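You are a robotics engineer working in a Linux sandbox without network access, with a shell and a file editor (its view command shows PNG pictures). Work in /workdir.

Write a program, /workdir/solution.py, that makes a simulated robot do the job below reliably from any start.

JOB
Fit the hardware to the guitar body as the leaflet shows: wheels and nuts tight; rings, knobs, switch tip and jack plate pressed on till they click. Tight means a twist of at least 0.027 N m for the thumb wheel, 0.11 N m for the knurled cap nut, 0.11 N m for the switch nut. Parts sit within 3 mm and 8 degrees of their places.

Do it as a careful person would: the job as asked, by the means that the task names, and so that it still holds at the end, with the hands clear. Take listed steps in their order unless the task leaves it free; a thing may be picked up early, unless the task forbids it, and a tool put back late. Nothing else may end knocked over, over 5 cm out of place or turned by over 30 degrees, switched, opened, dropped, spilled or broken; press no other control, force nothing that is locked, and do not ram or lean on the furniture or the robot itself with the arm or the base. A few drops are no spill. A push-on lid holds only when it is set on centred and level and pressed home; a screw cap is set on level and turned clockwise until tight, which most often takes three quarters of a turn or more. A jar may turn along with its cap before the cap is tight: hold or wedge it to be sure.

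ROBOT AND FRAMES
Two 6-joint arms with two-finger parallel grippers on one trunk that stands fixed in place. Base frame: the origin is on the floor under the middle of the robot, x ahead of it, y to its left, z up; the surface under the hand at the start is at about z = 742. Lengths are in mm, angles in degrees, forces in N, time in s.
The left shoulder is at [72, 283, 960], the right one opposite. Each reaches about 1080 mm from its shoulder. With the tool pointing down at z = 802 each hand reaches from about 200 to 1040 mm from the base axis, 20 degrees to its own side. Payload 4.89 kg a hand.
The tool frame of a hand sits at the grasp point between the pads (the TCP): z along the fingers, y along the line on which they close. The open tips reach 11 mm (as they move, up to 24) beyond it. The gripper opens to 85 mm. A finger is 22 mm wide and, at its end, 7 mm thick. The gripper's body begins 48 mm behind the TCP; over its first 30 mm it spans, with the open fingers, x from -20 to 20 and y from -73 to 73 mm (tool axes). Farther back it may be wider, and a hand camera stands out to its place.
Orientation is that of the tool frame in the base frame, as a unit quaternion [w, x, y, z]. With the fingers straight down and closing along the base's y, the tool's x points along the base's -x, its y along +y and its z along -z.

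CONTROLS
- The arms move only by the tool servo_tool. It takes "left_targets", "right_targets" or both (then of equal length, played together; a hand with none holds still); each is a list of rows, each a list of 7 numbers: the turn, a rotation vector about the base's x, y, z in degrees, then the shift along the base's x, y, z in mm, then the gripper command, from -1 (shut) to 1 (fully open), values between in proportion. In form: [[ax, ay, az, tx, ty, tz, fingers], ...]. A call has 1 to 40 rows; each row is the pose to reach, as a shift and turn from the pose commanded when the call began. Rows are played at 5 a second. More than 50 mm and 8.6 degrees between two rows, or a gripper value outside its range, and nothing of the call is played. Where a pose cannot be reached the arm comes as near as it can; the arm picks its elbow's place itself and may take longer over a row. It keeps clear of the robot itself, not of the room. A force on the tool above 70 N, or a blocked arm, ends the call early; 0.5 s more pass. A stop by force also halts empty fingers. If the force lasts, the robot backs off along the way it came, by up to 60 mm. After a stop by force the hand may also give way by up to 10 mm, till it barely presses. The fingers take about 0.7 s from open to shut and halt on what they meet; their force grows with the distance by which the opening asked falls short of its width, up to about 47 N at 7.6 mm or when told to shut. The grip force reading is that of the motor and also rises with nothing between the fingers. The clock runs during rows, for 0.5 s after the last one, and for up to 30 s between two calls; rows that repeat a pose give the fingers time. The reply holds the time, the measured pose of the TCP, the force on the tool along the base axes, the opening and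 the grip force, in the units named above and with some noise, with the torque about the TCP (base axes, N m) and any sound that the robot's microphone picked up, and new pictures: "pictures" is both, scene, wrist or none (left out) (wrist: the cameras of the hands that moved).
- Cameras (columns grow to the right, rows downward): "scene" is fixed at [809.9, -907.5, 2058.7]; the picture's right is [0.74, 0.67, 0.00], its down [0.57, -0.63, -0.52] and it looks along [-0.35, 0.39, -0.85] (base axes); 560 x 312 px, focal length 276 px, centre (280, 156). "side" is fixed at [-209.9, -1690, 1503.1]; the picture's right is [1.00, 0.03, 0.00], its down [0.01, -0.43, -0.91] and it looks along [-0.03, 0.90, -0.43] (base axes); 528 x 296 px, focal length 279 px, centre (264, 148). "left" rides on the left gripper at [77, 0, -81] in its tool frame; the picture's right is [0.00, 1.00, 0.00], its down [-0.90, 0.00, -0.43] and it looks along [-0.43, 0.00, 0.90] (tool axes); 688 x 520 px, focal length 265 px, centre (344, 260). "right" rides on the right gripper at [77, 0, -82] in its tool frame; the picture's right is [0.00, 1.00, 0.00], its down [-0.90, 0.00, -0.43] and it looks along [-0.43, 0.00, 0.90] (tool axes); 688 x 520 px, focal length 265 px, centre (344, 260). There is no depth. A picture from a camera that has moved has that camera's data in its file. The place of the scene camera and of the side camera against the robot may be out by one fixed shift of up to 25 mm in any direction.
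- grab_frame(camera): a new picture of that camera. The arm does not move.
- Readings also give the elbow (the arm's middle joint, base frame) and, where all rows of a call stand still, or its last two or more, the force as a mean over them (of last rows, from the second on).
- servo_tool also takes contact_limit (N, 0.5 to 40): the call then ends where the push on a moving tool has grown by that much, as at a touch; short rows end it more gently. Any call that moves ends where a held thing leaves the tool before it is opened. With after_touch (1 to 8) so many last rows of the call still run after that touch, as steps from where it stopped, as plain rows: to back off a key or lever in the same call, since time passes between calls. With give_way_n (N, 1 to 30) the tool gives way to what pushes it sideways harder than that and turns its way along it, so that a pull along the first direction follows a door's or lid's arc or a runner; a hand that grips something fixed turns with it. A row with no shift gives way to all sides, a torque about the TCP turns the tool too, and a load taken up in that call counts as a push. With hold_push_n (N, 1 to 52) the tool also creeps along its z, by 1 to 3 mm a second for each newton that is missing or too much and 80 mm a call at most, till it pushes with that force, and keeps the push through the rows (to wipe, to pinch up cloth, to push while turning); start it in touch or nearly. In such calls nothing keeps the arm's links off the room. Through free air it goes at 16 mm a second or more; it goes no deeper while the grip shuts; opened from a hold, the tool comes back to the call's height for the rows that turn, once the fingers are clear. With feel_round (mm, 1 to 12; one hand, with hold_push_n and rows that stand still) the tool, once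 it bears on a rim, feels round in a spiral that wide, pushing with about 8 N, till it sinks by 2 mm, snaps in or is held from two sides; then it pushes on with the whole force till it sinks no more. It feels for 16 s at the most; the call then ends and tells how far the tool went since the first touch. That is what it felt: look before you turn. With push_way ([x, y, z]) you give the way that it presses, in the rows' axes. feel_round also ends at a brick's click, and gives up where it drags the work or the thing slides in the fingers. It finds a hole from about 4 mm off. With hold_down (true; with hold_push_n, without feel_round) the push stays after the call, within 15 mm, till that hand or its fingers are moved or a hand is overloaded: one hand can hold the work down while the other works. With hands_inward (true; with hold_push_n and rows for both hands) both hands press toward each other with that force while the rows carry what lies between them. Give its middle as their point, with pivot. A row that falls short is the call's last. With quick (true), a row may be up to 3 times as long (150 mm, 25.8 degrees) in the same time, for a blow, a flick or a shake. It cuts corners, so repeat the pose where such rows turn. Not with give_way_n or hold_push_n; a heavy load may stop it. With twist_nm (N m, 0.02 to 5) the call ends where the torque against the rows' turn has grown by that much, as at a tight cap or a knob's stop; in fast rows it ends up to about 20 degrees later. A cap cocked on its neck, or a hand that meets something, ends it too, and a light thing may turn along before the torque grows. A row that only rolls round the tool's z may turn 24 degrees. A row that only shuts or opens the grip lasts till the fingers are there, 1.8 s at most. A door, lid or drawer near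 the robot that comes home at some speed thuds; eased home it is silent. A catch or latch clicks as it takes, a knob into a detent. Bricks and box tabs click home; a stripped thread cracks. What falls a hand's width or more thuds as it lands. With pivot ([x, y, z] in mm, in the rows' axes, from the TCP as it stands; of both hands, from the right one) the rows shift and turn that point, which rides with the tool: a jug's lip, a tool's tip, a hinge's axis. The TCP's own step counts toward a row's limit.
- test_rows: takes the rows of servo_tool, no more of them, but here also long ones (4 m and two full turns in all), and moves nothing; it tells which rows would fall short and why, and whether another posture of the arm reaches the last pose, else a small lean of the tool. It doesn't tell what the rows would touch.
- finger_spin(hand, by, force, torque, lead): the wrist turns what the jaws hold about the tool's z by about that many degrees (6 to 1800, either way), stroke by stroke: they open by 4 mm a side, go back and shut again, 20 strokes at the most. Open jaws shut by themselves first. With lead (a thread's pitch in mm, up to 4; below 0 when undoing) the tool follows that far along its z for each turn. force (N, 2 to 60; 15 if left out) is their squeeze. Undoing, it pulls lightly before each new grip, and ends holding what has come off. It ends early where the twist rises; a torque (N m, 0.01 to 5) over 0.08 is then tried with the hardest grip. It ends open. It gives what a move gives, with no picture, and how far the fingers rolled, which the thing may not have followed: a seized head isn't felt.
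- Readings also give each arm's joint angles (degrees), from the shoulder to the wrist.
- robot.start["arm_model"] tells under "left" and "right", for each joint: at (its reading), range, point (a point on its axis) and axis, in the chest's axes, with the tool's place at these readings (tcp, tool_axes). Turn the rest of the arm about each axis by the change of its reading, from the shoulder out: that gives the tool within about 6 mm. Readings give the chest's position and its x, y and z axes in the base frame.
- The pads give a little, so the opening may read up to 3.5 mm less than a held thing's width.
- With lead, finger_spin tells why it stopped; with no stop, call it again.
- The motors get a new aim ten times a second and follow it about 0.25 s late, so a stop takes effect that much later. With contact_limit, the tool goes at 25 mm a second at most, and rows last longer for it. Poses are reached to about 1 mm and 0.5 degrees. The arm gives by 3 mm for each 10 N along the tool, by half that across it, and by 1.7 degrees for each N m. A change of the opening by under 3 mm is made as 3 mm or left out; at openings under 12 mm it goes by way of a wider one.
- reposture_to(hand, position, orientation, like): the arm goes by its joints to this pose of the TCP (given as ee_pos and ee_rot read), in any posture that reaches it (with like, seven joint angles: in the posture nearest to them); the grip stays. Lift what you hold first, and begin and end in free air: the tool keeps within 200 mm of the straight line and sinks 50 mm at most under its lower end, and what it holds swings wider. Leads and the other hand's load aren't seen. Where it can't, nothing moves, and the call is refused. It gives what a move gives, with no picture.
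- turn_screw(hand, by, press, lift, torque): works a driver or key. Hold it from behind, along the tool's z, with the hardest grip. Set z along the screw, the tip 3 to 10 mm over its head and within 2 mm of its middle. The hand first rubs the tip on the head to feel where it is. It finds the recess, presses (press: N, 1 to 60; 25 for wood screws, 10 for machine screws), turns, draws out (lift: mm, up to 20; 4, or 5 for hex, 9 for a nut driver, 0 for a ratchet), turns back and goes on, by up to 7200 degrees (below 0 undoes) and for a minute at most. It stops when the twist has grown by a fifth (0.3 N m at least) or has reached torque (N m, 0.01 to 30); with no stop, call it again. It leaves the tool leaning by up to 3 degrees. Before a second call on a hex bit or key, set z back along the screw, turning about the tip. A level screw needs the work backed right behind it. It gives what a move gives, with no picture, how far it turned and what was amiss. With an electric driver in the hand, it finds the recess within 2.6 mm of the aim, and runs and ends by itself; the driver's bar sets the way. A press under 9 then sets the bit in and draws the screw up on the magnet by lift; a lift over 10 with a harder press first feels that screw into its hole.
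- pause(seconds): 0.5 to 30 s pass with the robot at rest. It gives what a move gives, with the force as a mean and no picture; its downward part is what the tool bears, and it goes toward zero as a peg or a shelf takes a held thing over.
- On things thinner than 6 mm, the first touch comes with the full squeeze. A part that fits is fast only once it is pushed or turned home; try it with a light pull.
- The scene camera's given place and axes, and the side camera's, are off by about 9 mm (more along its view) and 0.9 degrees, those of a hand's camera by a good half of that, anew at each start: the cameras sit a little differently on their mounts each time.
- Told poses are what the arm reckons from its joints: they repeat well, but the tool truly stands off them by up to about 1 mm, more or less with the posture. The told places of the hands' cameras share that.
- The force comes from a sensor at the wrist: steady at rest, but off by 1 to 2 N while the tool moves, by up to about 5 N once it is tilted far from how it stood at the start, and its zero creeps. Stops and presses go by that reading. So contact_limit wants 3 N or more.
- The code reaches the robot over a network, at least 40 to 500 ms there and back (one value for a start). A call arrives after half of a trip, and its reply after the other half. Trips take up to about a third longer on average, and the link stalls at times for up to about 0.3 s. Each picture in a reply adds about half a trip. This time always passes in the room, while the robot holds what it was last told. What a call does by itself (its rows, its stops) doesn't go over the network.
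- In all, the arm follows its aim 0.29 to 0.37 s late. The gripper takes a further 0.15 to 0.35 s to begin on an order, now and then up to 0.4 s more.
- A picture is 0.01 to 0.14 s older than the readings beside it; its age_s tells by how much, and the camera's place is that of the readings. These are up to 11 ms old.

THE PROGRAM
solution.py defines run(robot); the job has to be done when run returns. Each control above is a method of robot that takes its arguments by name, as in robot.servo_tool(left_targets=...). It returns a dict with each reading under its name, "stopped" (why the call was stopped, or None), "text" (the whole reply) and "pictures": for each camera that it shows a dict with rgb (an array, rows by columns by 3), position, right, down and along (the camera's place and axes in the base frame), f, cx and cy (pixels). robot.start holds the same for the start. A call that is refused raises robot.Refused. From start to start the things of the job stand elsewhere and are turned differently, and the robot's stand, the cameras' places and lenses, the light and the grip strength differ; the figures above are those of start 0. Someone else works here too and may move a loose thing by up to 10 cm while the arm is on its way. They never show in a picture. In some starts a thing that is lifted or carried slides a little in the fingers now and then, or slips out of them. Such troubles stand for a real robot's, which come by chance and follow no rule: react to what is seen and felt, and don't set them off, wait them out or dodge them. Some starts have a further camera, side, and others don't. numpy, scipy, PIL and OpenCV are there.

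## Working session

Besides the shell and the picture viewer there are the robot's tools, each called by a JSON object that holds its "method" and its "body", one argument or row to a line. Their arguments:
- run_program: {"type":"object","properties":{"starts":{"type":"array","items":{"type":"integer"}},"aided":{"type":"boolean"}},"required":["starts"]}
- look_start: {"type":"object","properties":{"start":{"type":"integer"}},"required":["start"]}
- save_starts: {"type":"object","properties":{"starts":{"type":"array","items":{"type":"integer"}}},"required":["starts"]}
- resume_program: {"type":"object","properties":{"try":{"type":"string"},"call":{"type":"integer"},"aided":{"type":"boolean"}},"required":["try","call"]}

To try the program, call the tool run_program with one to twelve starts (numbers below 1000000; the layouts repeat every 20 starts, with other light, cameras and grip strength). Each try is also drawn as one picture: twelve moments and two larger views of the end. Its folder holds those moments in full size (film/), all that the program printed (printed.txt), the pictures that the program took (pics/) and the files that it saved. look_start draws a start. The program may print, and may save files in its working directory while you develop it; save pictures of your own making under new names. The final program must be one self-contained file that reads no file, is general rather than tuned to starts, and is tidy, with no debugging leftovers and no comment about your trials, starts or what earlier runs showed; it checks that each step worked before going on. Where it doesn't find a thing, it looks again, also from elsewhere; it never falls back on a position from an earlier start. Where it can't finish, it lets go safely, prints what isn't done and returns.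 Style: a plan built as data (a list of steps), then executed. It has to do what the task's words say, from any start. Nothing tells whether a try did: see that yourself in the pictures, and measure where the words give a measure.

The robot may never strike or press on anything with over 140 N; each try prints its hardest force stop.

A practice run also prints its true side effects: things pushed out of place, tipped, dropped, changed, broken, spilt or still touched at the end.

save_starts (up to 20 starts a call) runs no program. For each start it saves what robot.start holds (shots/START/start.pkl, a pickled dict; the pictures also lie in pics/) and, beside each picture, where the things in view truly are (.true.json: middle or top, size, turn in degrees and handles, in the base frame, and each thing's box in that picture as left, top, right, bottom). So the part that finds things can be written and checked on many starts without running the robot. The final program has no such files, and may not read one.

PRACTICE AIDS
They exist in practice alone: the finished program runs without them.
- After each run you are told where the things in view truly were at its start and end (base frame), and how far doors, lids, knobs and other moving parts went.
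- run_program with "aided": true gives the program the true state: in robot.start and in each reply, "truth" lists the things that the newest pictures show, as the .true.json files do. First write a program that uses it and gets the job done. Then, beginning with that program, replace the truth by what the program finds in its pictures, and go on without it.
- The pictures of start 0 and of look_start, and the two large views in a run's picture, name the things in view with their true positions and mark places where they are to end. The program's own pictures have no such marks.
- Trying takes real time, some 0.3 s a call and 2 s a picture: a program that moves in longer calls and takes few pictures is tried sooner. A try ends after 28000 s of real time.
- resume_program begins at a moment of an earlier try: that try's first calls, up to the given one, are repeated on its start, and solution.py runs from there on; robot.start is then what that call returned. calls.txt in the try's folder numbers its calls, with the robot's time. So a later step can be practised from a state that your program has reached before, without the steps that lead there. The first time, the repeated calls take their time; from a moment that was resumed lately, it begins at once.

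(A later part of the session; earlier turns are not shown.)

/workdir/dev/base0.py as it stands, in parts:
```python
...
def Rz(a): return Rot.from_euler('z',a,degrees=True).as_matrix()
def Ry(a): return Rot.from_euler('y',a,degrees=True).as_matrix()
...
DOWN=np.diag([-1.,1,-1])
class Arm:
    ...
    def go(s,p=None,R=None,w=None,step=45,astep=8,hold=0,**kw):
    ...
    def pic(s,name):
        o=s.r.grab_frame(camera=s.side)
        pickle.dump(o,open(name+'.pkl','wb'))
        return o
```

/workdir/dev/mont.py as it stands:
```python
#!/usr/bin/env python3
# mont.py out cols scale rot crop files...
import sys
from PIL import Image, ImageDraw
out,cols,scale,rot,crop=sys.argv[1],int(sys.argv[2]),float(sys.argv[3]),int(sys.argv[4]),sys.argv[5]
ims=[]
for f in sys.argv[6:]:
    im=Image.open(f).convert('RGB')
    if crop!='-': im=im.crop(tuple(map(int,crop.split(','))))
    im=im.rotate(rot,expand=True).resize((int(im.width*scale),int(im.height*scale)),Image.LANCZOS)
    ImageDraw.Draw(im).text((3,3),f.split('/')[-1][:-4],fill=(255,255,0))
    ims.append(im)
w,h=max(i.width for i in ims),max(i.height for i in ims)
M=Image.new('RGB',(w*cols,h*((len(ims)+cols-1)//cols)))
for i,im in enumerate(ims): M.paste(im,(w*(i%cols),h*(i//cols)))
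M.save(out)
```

View /tmp/a.png

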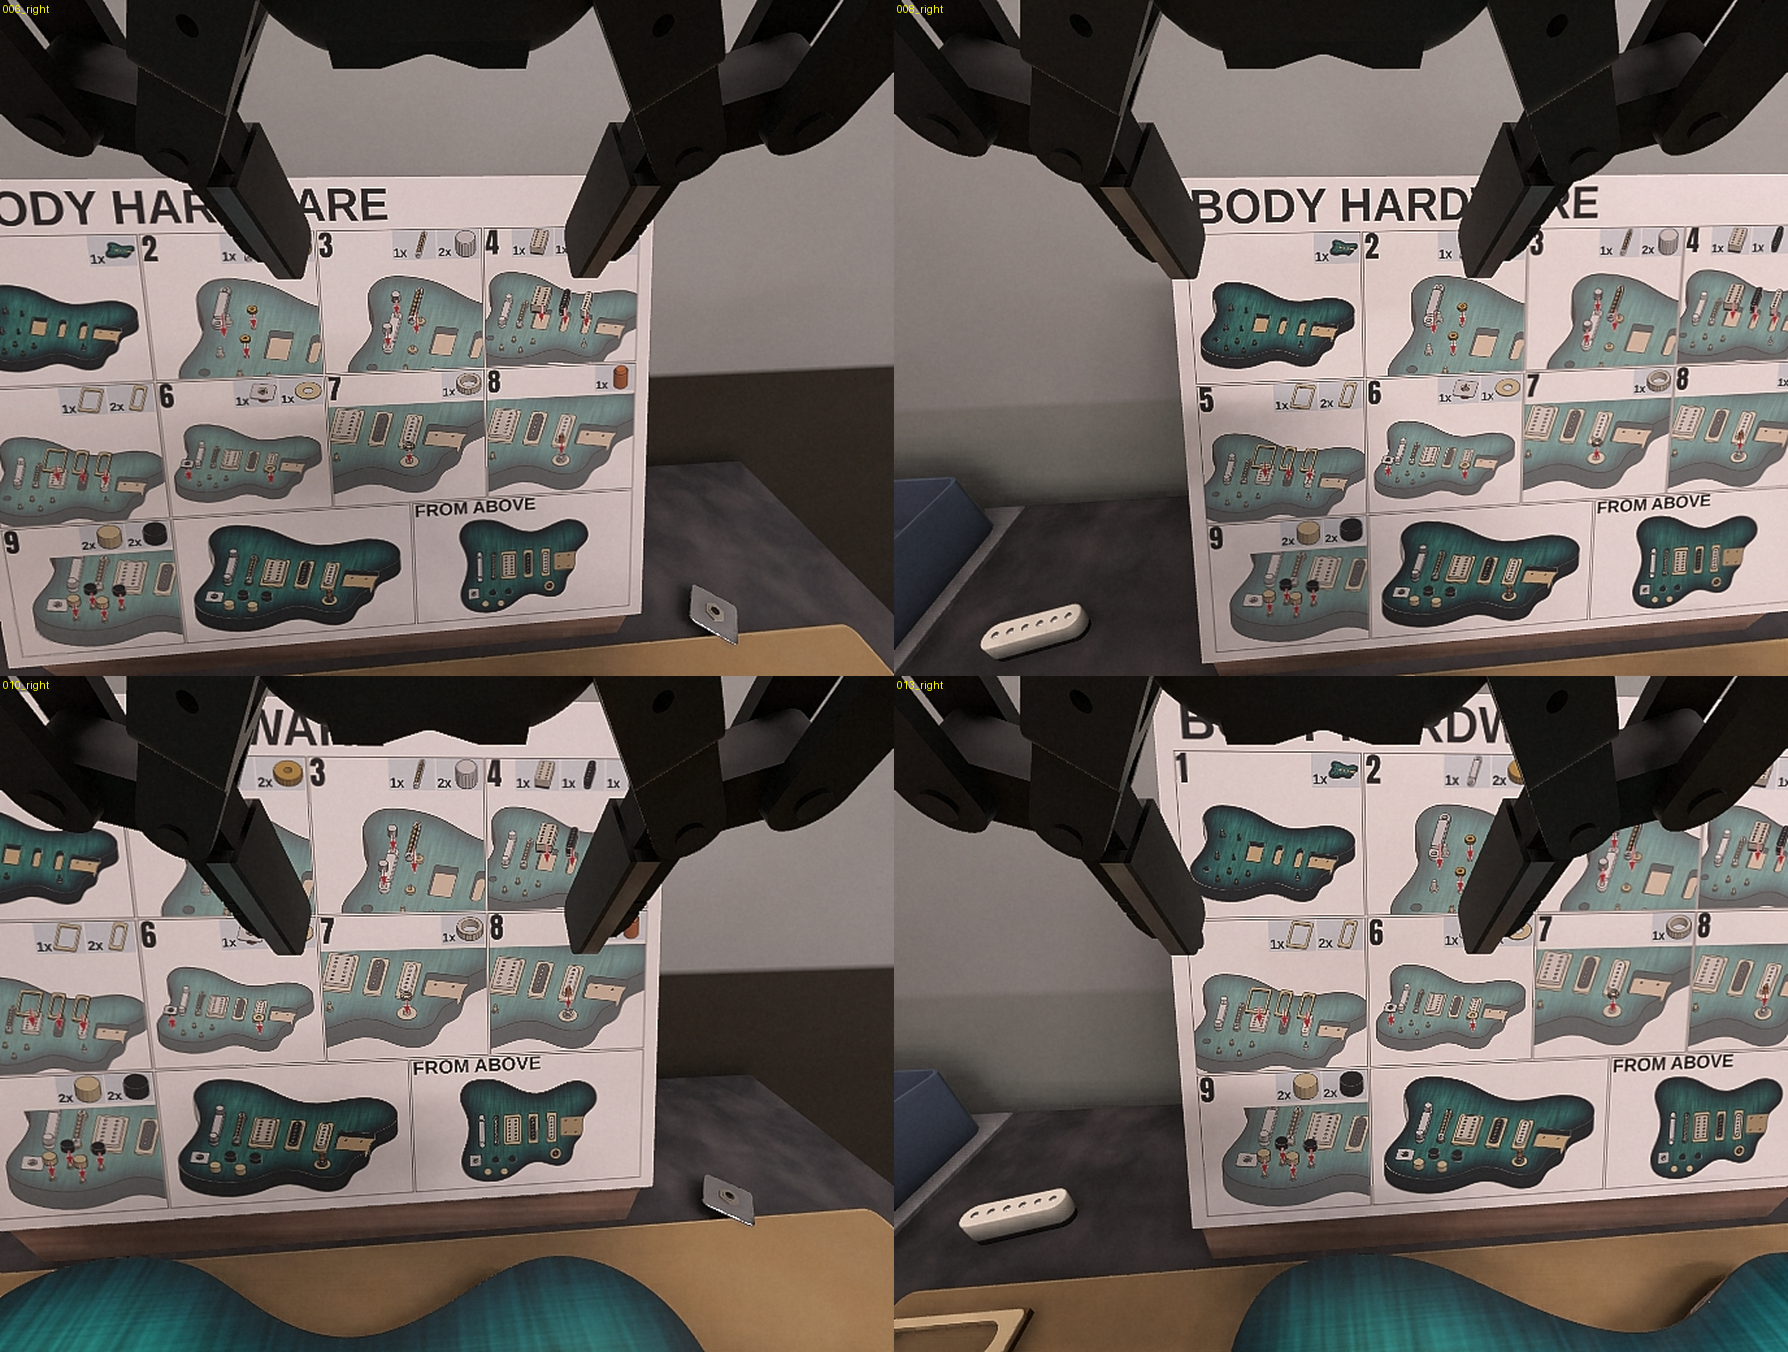

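```bash
cd /workdir
python3 -c "
import cv2,numpy,scipy;print(cv2.__version__,numpy.__version__,scipy.__version__, hasattr(cv2,'SIFT_create'), hasattr(cv2,'dnn'), hasattr(cv2,'ximgproc'))"; pip list 2>/dev/null; which gcc g++ cc; lscpu | grep -i -E "model name|flags" | cut -c1-1500
cat > dev/e2.py <<'E'
def run(robot):
    t0=time.time()
    L=Arm(robot,'left'); R=Arm(robot,'right')
    L.go([500,500,1100])
    V=[((620,-340,900),0,0),((620,-340,830),0,0),((720,-340,830),0,0),((680,-360,830),90,0),((660,-340,830),-90,0),((600,-380,800),0,20),((690,-380,810),0,30),((860,-330,800),0,20),((881,-335,790),90,20),((700,-200,900),90,0),((640,-150,850),45,20),
       ((640,-60,900),0,0),((640,60,900),0,0),((690,60,850),0,0),((580,60,850),0,0),((570,60,840),0,30),((680,40,850),90,25),((680,0,900),90,0),((680,0,1000),45,0),((680,0,1000),0,-20)]
    for i,(p,y,t) in enumerate(V):
        o=R.go(p,Rz(y)@Ry(-t)@DOWN,hold=2)
        o=R.pic(f'r{i:02d}')
    R.go([500,-400,1100],DOWN)
    V=[((600,280,920),0,0),((570,260,830),0,0),((740,320,830),0,0),((660,320,810),0,30),((550,260,810),0,30),((600,300,820),-90,25),((740,350,810),-90,25),((720,200,920),-90,0),((680,60,900),-90,0),((680,60,900),0,0),((680,0,1000),0,-20)]
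    for i,(p,y,t) in enumerate(V):
        o=L.go(p,Rz(y)@Ry(-t)@DOWN,hold=2)
        o=L.pic(f'l{i:02d}')
    print(time.time()-t0)
E
cat dev/base0.py dev/e2.py > solution.py
```

```text
4.12.0 2.3.5 1.16.1 True True False
which: no gcc in (/usr/local/sbin:/usr/local/bin:/usr/sbin:/usr/bin:/sbin:/bin)
which: no g++ in (/usr/local/sbin:/usr/local/bin:/usr/sbin:/usr/bin:/sbin:/bin)
which: no cc in (/usr/local/sbin:/usr/local/bin:/usr/sbin:/usr/bin:/sbin:/bin)
bash: lscpu: command not found
```

{"method": "run_program", "body": {
  "starts": [0],
  "aided": true
}}

```text
start 0: the program ran to its end; ended at 96 s after 64 calls; force stops 0; side effects: none; picture: runs/003_start0/film.png
truly, at the start (base frame, mm): white pickup middle [871.0, 343.0, 755.0], turned 14.0 degrees; black pickup middle [569.0, 362.0, 769.0], turned -46.0 degrees; wide silver pickup middle [482.0, 201.0, 762.0], turned -6.0 degrees; guitar bridge middle [602.0, 256.0, 768.0], turned 4.0 degrees; tailpiece middle [552.0, 253.0, 769.0], turned 4.0 degrees; switch washer middle [587.0, -412.0, 763.0], turned -86.0 degrees; narrow pickup ring middle [792.0, 328.0, 765.0], turned 4.0 degrees; narrow pickup ring middle [734.0, 325.0, 765.0], turned 4.0 degrees; wide pickup ring middle [668.0, 321.0, 765.0], turned 4.0 degrees; thumb wheel middle [579.0, -287.0, 765.0], turned -86.0 degrees; knurled cap nut middle [641.0, -283.0, 770.0], turned -86.0 degrees; thumb wheel middle [583.0, -350.0, 765.0], turned -86.0 degrees; knurled cap nut middle [645.0, -346.0, 770.0], turned -86.0 degrees; black knob middle [704.0, -279.0, 770.0], turned -86.0 degrees; black knob middle [708.0, -342.0, 770.0], turned -86.0 degrees; cream knob middle [767.0, -275.0, 770.0], turned -86.0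 degrees
truly, at the end (base frame, mm): white pickup middle [871.0, 343.0, 755.0], turned 14.0 degrees; black pickup middle [569.0, 362.0, 769.0], turned -46.0 degrees; wide silver pickup middle [482.0, 201.0, 762.0], turned -6.0 degrees; guitar bridge middle [602.0, 256.0, 768.0], turned 4.0 degrees; tailpiece middle [552.0, 253.0, 769.0], turned 4.0 degrees; switch washer middle [587.0, -412.0, 763.0], turned -86.0 degrees; narrow pickup ring middle [792.0, 328.0, 765.0], turned 4.0 degrees; narrow pickup ring middle [734.0, 325.0, 765.0], turned 4.0 degrees; wide pickup ring middle [668.0, 321.0, 765.0], turned 4.0 degrees; thumb wheel middle [579.0, -287.0, 765.0], turned -86.0 degrees; knurled cap nut middle [641.0, -283.0, 770.0], turned -86.0 degrees; thumb wheel middle [583.0, -350.0, 765.0], turned -86.0 degrees; knurled cap nut middle [645.0, -346.0, 770.0], turned -86.0 degrees; black knob middle [704.0, -279.0, 770.0], turned -86.0 degrees; black knob middle [708.0, -342.0, 770.0], turned -86.0 degrees; cream knob middle [767.0, -275.0, 770.0], turned -86.0 degrees
62.56949162483215
```

```bash
cd /workdir; ls runs/*/pics | tr '\n' ' '
```

```text
runs/002_start0/pics: 000_left.json 000_left.png 000_right.json 000_right.png 000_scene.json 000_scene.png 000_side.json 000_side.png 003_right.json 003_right.png 006_right.json 006_right.png 008_right.json 008_right.png 010_right.json 010_right.png 013_right.json 013_right.png  runs/003_start0/pics: 000_left.json 000_left.png 000_right.json 000_right.png 000_scene.json 000_scene.png 000_side.json 000_side.png 003_right.json 003_right.png 006_right.json 006_right.png 008_right.json 008_right.png 011_right.json 011_right.png 014_right.json 014_right.png 016_right.json 016_right.png 019_right.json 019_right.png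 021_right.json 021_right.png 024_right.json 024_right.png 026_right.json 026_right.png 029_right.json 029_right.png 031_right.json 031_right.png 034_right.json 034_right.png 036_right.json 036_right.png 038_right.json 038_right.png 041_right.json 041_right.png 043_right.json 043_right.png 046_right.json 046_right.png 048_right.json 048_right.png 051_right.json 051_right.png 055_left.json 055_left.png 057_left.json 057_left.png 059_left.json 059_left.png 062_left.json 062_left.png 064_left.json 064_left.png 067_left.json 067_left.png 069_left.json 069_left.png 072_left.json 072_left.png 074_left.json 074_left.png 077_left.json 077_left.png 079_left.json 079_left.png 
```

```bash
cd /workdir; cat > dev/mont.py <<'E'
#!/usr/bin/env python3
# mont.py out cols scale rot crop files...   (file may be .pkl; file@l,t,r,b for own crop)
import sys,pickle
from PIL import Image, ImageDraw
out,cols,scale,rot,crop0=sys.argv[1],int(sys.argv[2]),float(sys.argv[3]),int(sys.argv[4]),sys.argv[5]
ims=[]
for f in sys.argv[6:]:
    crop=crop0
    if '@' in f: f,crop=f.split('@')
    if f.endswith('.pkl'): im=Image.fromarray(list(pickle.load(open(f,'rb'))['pictures'].values())[0]['rgb'])
    else: im=Image.open(f).convert('RGB')
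    if crop!='-': im=im.crop(tuple(map(int,crop.split(','))))
    im=im.rotate(rot,expand=True); im=im.resize((int(im.width*scale),int(im.height*scale)),Image.LANCZOS)
    ImageDraw.Draw(im).text((3,3),f.split('/')[-1][:-4],fill=(255,255,0))
    ims.append(im)
w,h=max(i.width for i in ims),max(i.height for i in ims)
M=Image.new('RGB',(w*cols,h*((len(ims)+cols-1)//cols)))
for i,im in enumerate(ims): M.paste(im,(w*(i%cols),h*(i//cols)))
M.save(out)
E
cd runs/003_start0; ../../dev/mont.py /tmp/a.png 2 1.35 180 0,0,688,420 r0{1,2,5,6,7,8}.pkl;  ../../dev/mont.py /tmp/b.png 2 1.35 180 0,0,688,420 r1{0,1,3,4,5,6}.pkl; ../../dev/mont.py /tmp/c.png 2 1.35 180 0,0,688,420 l0{1,2,3,4,5,6}.pkl
```

```text
(no output)
```

View /tmp/a.png

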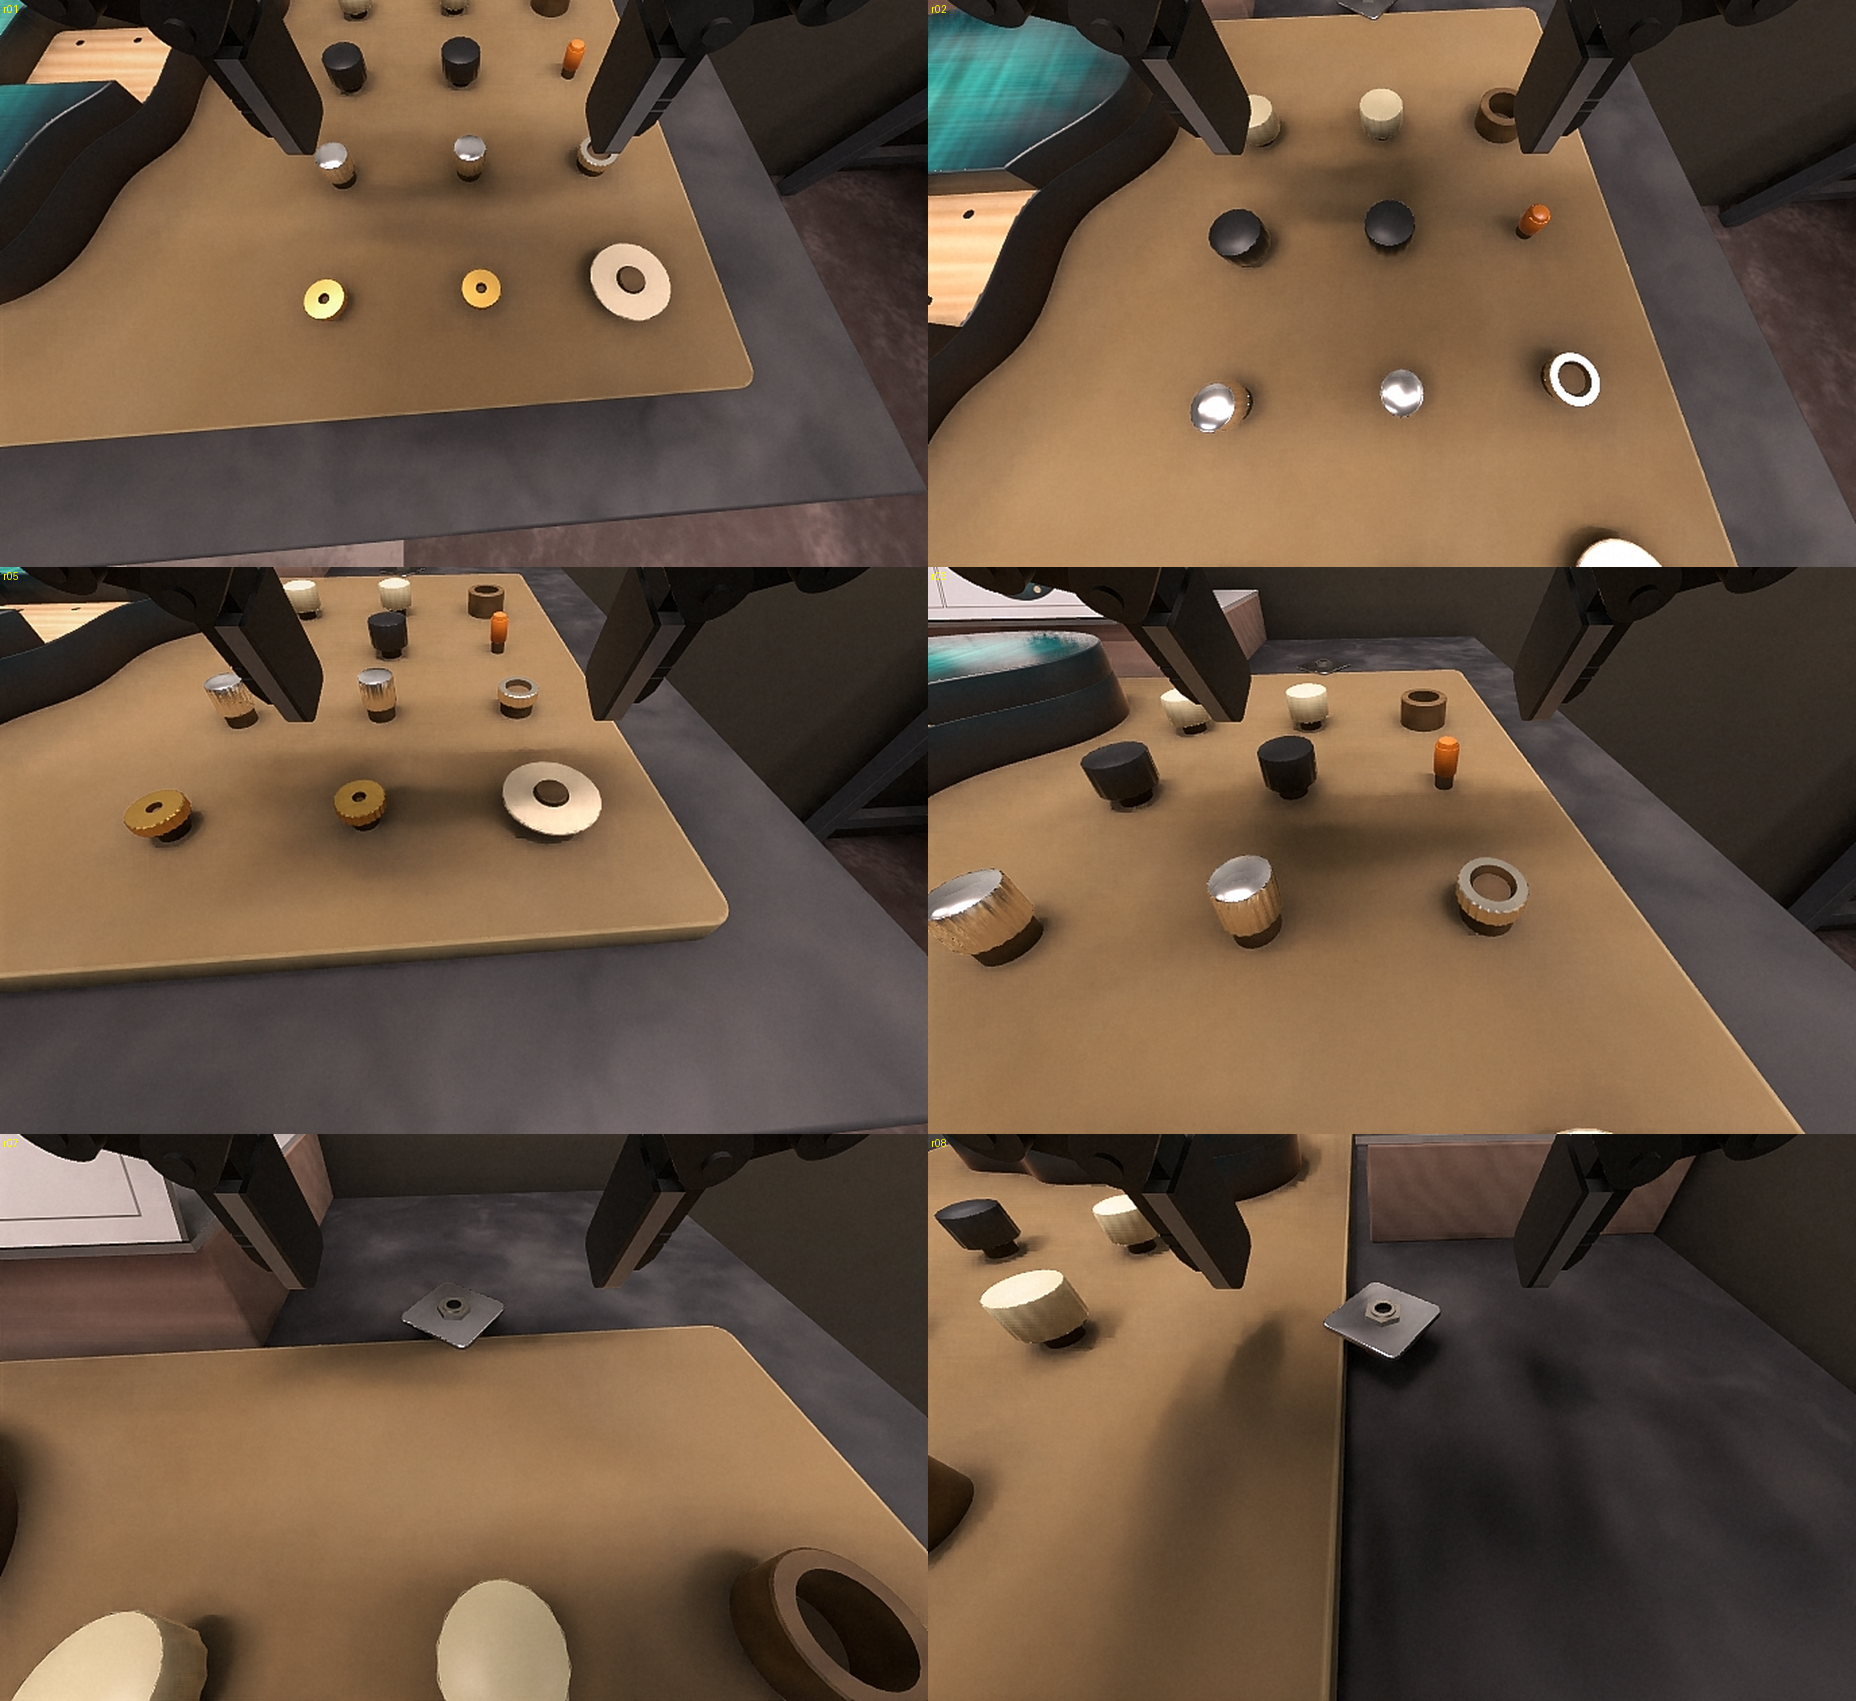

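View /tmp/b.png

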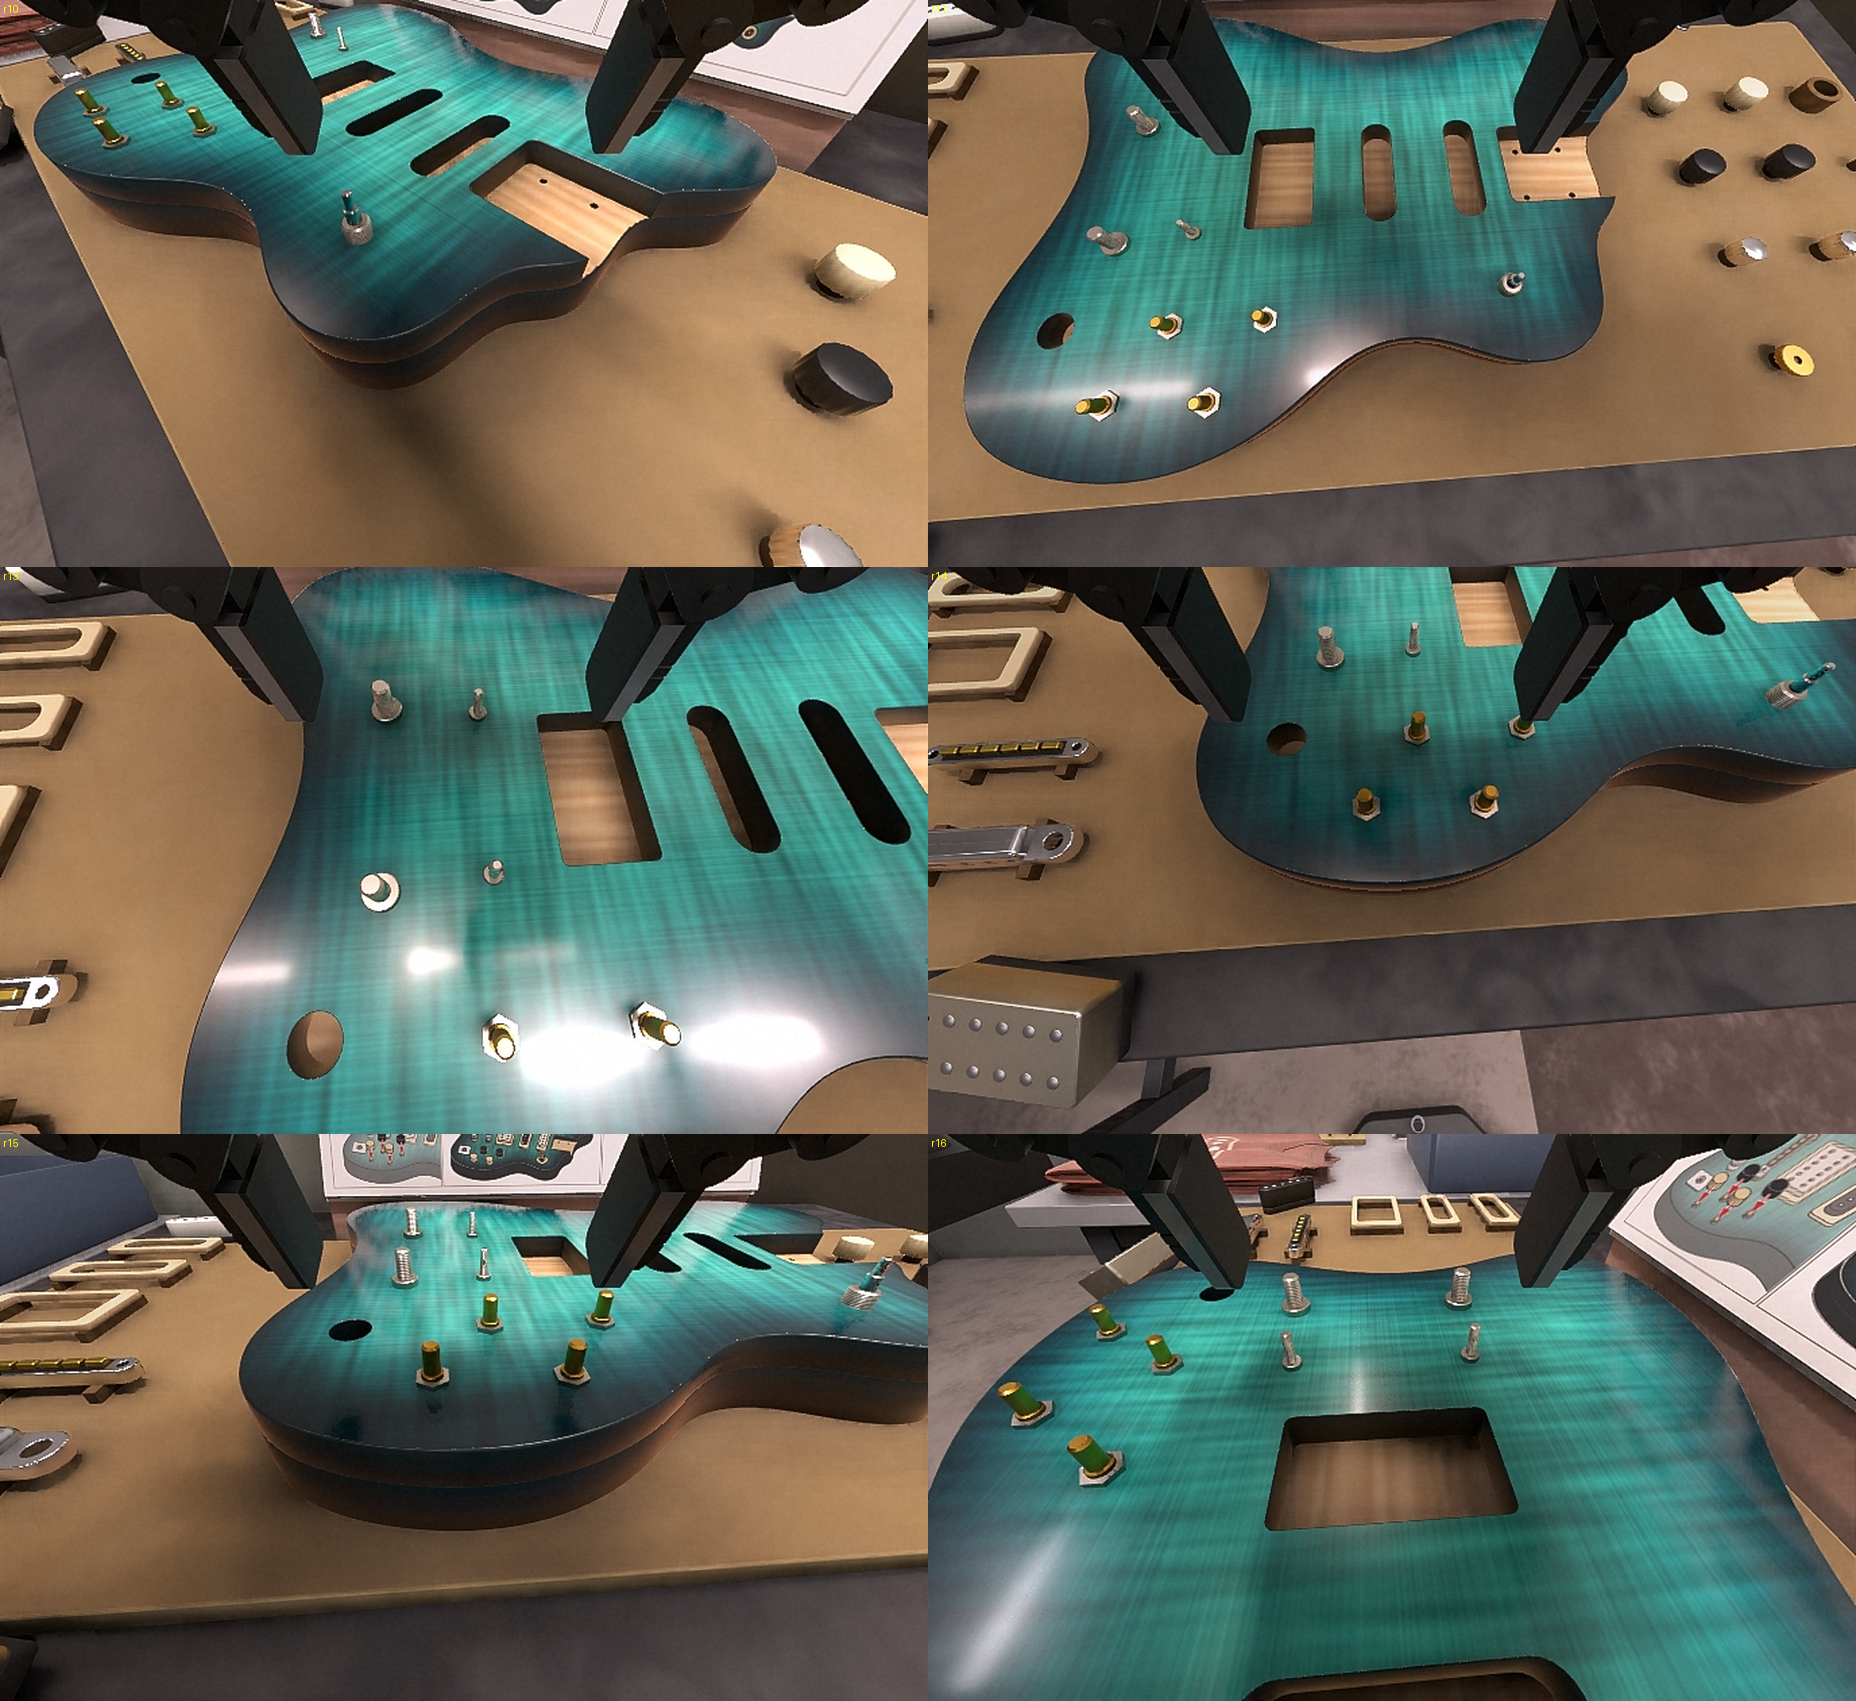

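View /tmp/c.png

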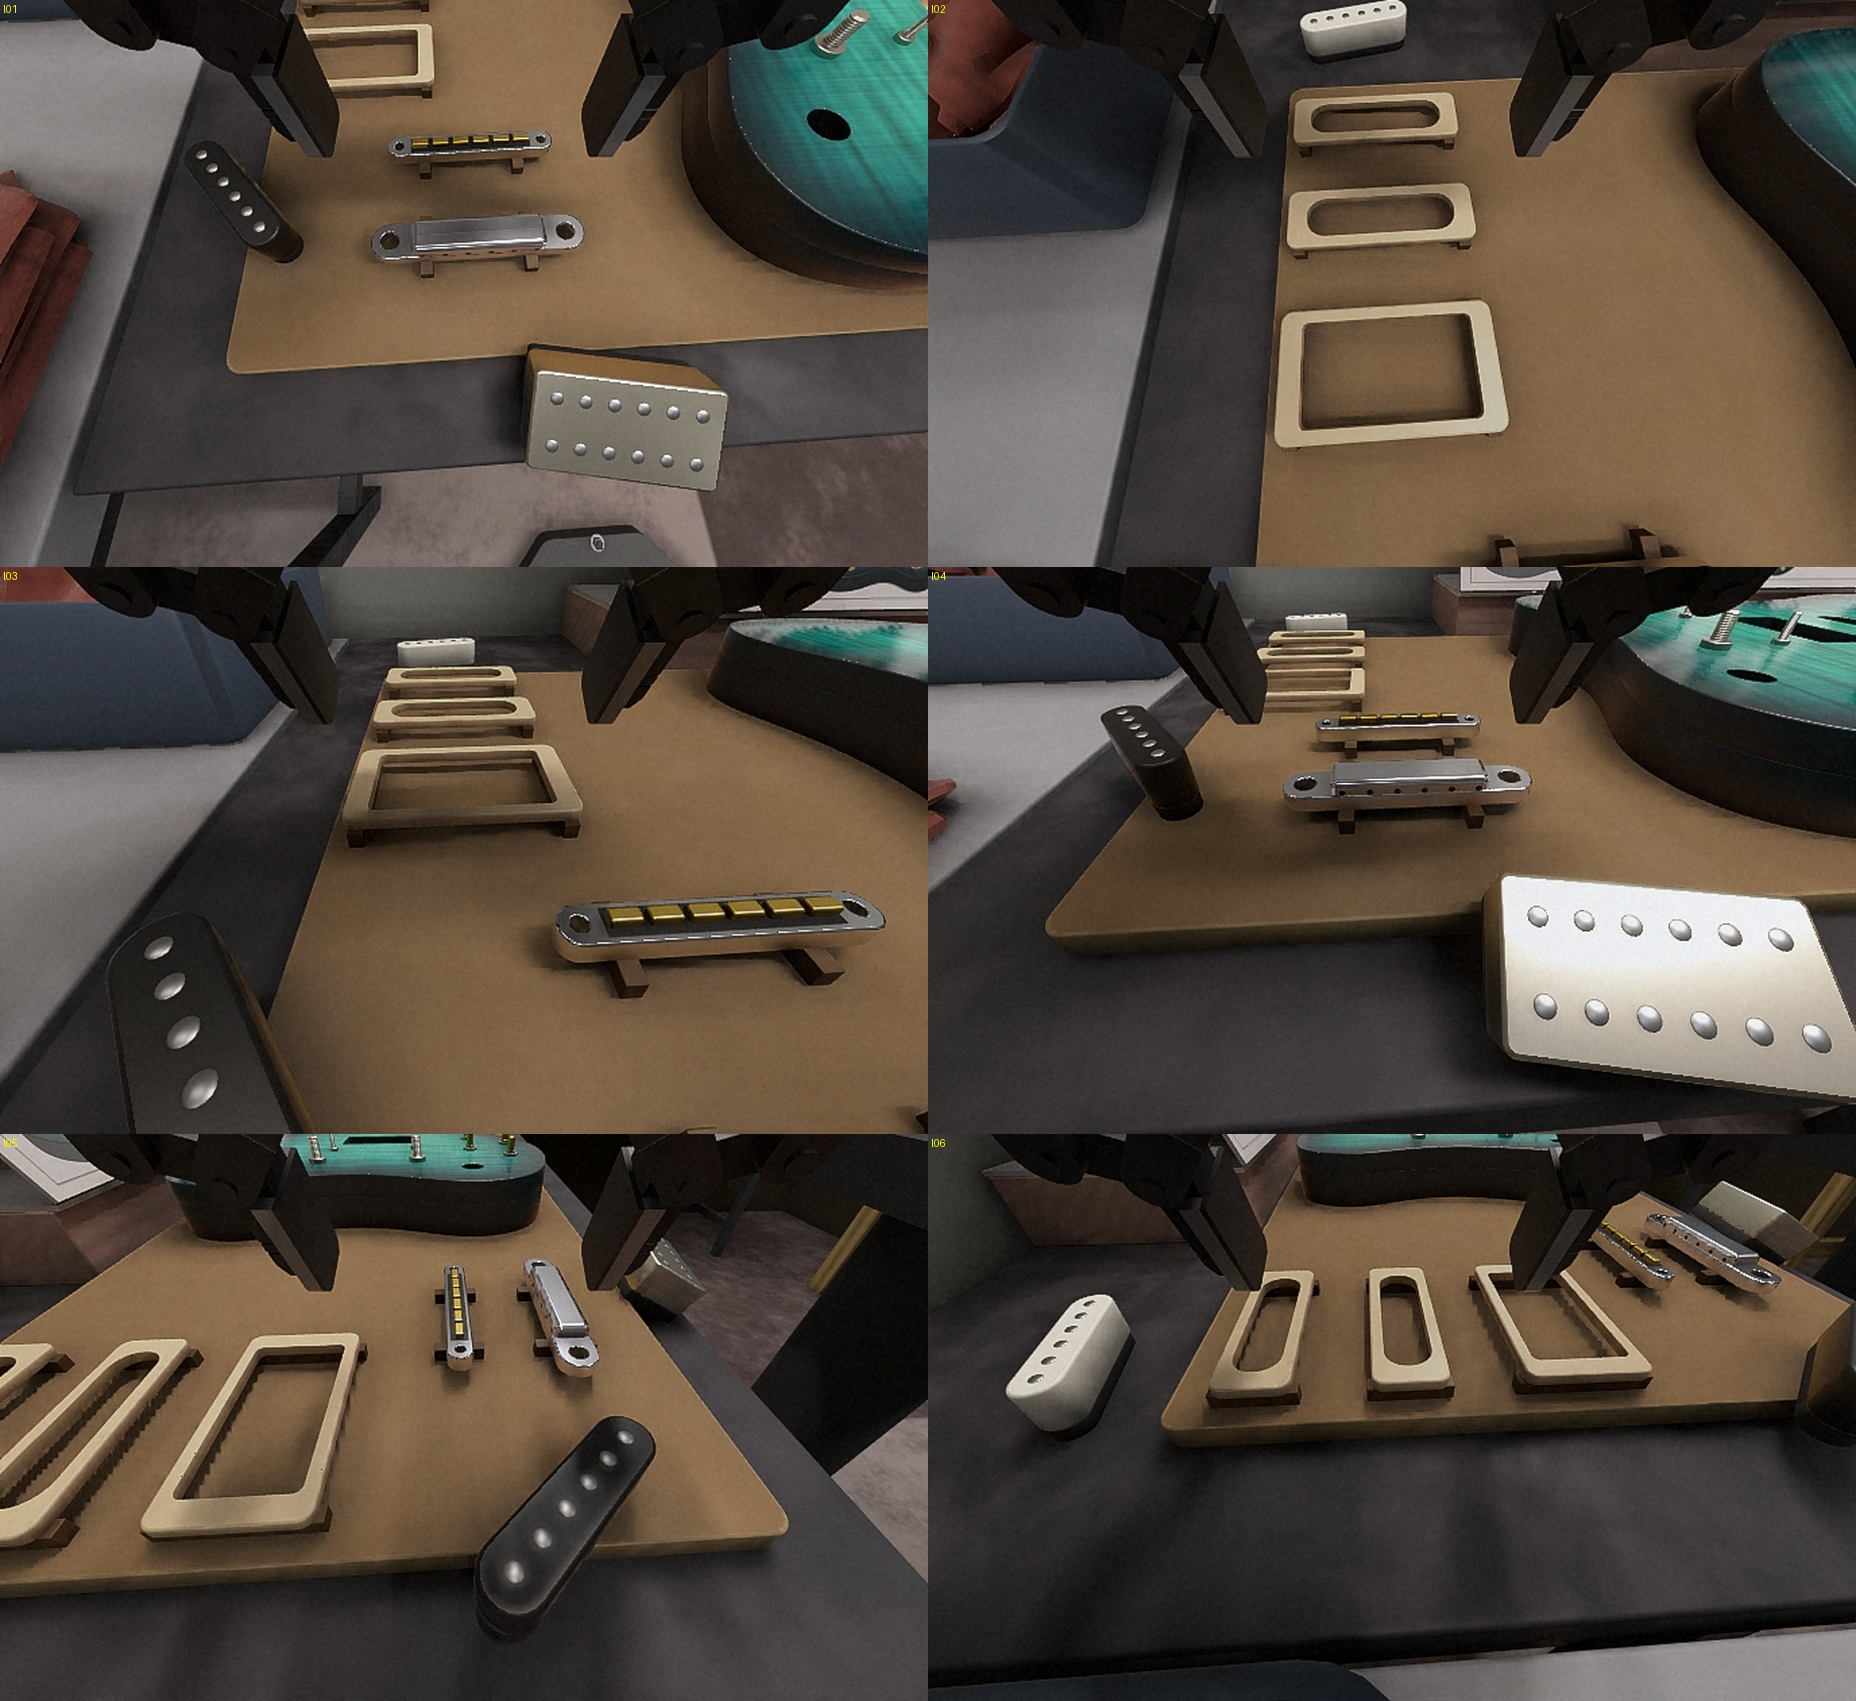

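{"method": "save_starts", "body": {
  "starts": [20,21,23,24,40,43,1003,1010]
}}

```text
shots/20: start.pkl, pics/000_scene.true.json, pics/000_right.true.json, pics/000_left.true.json, pics/000_side.true.json
shots/21: start.pkl, pics/000_scene.true.json, pics/000_right.true.json, pics/000_left.true.json, pics/000_side.true.json
shots/23: start.pkl, pics/000_scene.true.json, pics/000_right.true.json, pics/000_left.true.json, pics/000_side.true.json
shots/24: start.pkl, pics/000_scene.true.json, pics/000_right.true.json, pics/000_left.true.json, pics/000_side.true.json
shots/40: start.pkl, pics/000_scene.true.json, pics/000_right.true.json, pics/000_left.true.json, pics/000_side.true.json
shots/43: start.pkl, pics/000_scene.true.json, pics/000_right.true.json, pics/000_left.true.json, pics/000_side.true.json
shots/1003: start.pkl, pics/000_scene.true.json, pics/000_right.true.json, pics/000_left.true.json, pics/000_side.true.json
shots/1010: start.pkl, pics/000_scene.true.json, pics/000_right.true.json, pics/000_left.true.json, pics/000_side.true.json
```

```bash
cd /workdir; cat > /tmp/a.py <<'E'
import json,glob,pickle
for s in [0,20,40,1,21,3,23,43,1003,4,24,10,1010]:
    th={}
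    for c in ['left','right','scene','side']:
        try: d=json.load(open(f'shots/{s}/pics/000_{c}.true.json'))
        except: continue
        for t in d['things']:
            th[(t['name'],tuple(t['centre']))]=t
    print(s,' | '.join(f"{t['name'][:6]} {[int(x) for x in t['centre']]} {t['size'][1]:.0f} {t['yaw']:.0f} {t['tilt']}" for t in th.values() if t['name'].endswith('pickup') or 'tailp' in t['name']))
E
python3 /tmp/a.py
cat > dev/geo0.py <<'E'
import numpy as np, cv2, pickle, glob
from scipy.spatial.transform import Rotation as Rot
def q2R(q): return Rot.from_quat([q[1],q[2],q[3],q[0]]).as_matrix()
def load(f):
    o=pickle.load(open(f,'rb')); side=list(o['pictures'])[0]; p=o['pictures'][side]
    Rc=np.array([p['right'],p['down'],p['along']]).T
    U,_,Vt=np.linalg.svd(Rc); Rc=U@Vt
    return dict(side=side,rgb=p['rgb'],C=np.array(p['position'],float),R=Rc,f=p['f'],c=np.array([p['cx'],p['cy']]),tp=np.array(o[side+'_ee_pos']),tR=q2R(o[side+'_ee_rot']),q=o[side+'_joint angles'],name=f.split('/')[-1][:-4],age=p.get('age_s'))
if __name__=='__main__':
    np.set_printoptions(precision=2,suppress=True)
    for f in sorted(glob.glob('/workdir/runs/003_start0/*.pkl'))[::3]:
        v=load(f); print(v['name'],v['tR'].T@(v['C']-v['tp']),Rot.from_matrix(v['tR'].T@v['R']).as_euler('zyx',degrees=True),v['tp'],v['age'])
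E
python3 dev/geo0.py
```

```text
0 white  [871, 343, 755] 68 14 0 | black  [569, 362, 769] 68 -46 0 | wide s [482, 201, 762] 68 -6 27 | tailpi [552, 253, 769] 96 4 0
20 white  [871, 343, 755] 68 14 0 | black  [569, 362, 769] 68 -46 0 | wide s [482, 201, 762] 68 -6 27 | tailpi [552, 253, 769] 96 4 0
40 white  [871, 343, 755] 68 14 0 | black  [569, 362, 769] 68 -46 0 | wide s [482, 201, 762] 68 -6 27 | tailpi [552, 253, 769] 96 4 0
1 white  [858, 256, 757] 69 -94 15 | black  [857, 175, 749] 69 7 0 | wide s [547, 279, 763] 69 167 0 | tailpi [542, 191, 762] 98 -6 0
21 white  [858, 256, 757] 69 -94 15 | black  [857, 175, 749] 69 7 0 | wide s [547, 279, 763] 69 167 0 | tailpi [542, 191, 762] 98 -6 0
3 white  [992, 244, 748] 65 -90 0 | black  [583, 227, 744] 65 -134 90 | wide s [824, 217, 761] 65 -151 0 | tailpi [664, 263, 761] 92 4 0
23 white  [992, 244, 748] 65 -90 0 | black  [583, 227, 744] 65 -134 90 | wide s [824, 217, 761] 65 -151 0 | tailpi [664, 263, 761] 92 4 0
43 white  [992, 244, 748] 65 -90 0 | black  [583, 227, 744] 65 -134 90 | wide s [824, 217, 761] 65 -151 0 | tailpi [664, 263, 761] 92 4 0
1003 white  [992, 244, 748] 65 -89 0 | black  [583, 227, 744] 65 -134 90 | wide s [824, 218, 761] 65 -151 0 | tailpi [664, 263, 761] 92 4 0
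4 white  [850, 256, 747] 69 179 0 | black  [714, 339, 742] 69 65 90 | wide s [549, 288, 761] 69 -41 0 | tailpi [536, 201, 761] 97 -3 0
24 white  [850, 256, 747] 69 179 0 | black  [714, 339, 742] 69 65 90 | wide s [549, 288, 761] 69 -41 0 | tailpi [536, 201, 761] 97 -3 0
10 white  [858, 247, 750] 66 -3 90 | black  [881, 301, 754] 66 -65 0 | wide s [544, 371, 768] 66 -16 0 | tailpi [553, 269, 767] 94 0 0
1010 white  [858, 247, 750] 66 -3 90 | black  [881, 301, 754] 66 -65 0 | wide s [544, 371, 768] 66 -16 0 | tailpi [553, 269, 767] 94 0 0Traceback (most recent call last):
  File "/workdir/dev/geo0.py", line 12, in <module>
    v=load(f); print(v['name'],v['tR'].T@(v['C']-v['tp']),Rot.from_matrix(v['tR'].T@v['R']).as_euler('zyx',degrees=True),v['tp'],v['age'])
  File "/workdir/dev/geo0.py", line 8, in load
    return dict(side=side,rgb=p['rgb'],C=np.array(p['position'],float),R=Rc,f=p['f'],c=np.array([p['cx'],p['cy']]),tp=np.array(o[side+'_ee_pos']),tR=q2R(o[side+'_ee_rot']),q=o[side+'_joint angles'],name=f.split('/')[-1][:-4],age=p.get('age_s'))
                                                                                                                               ~^^^^^^^^^^^^^^^^
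KeyError: 'left_ee_pos'
```

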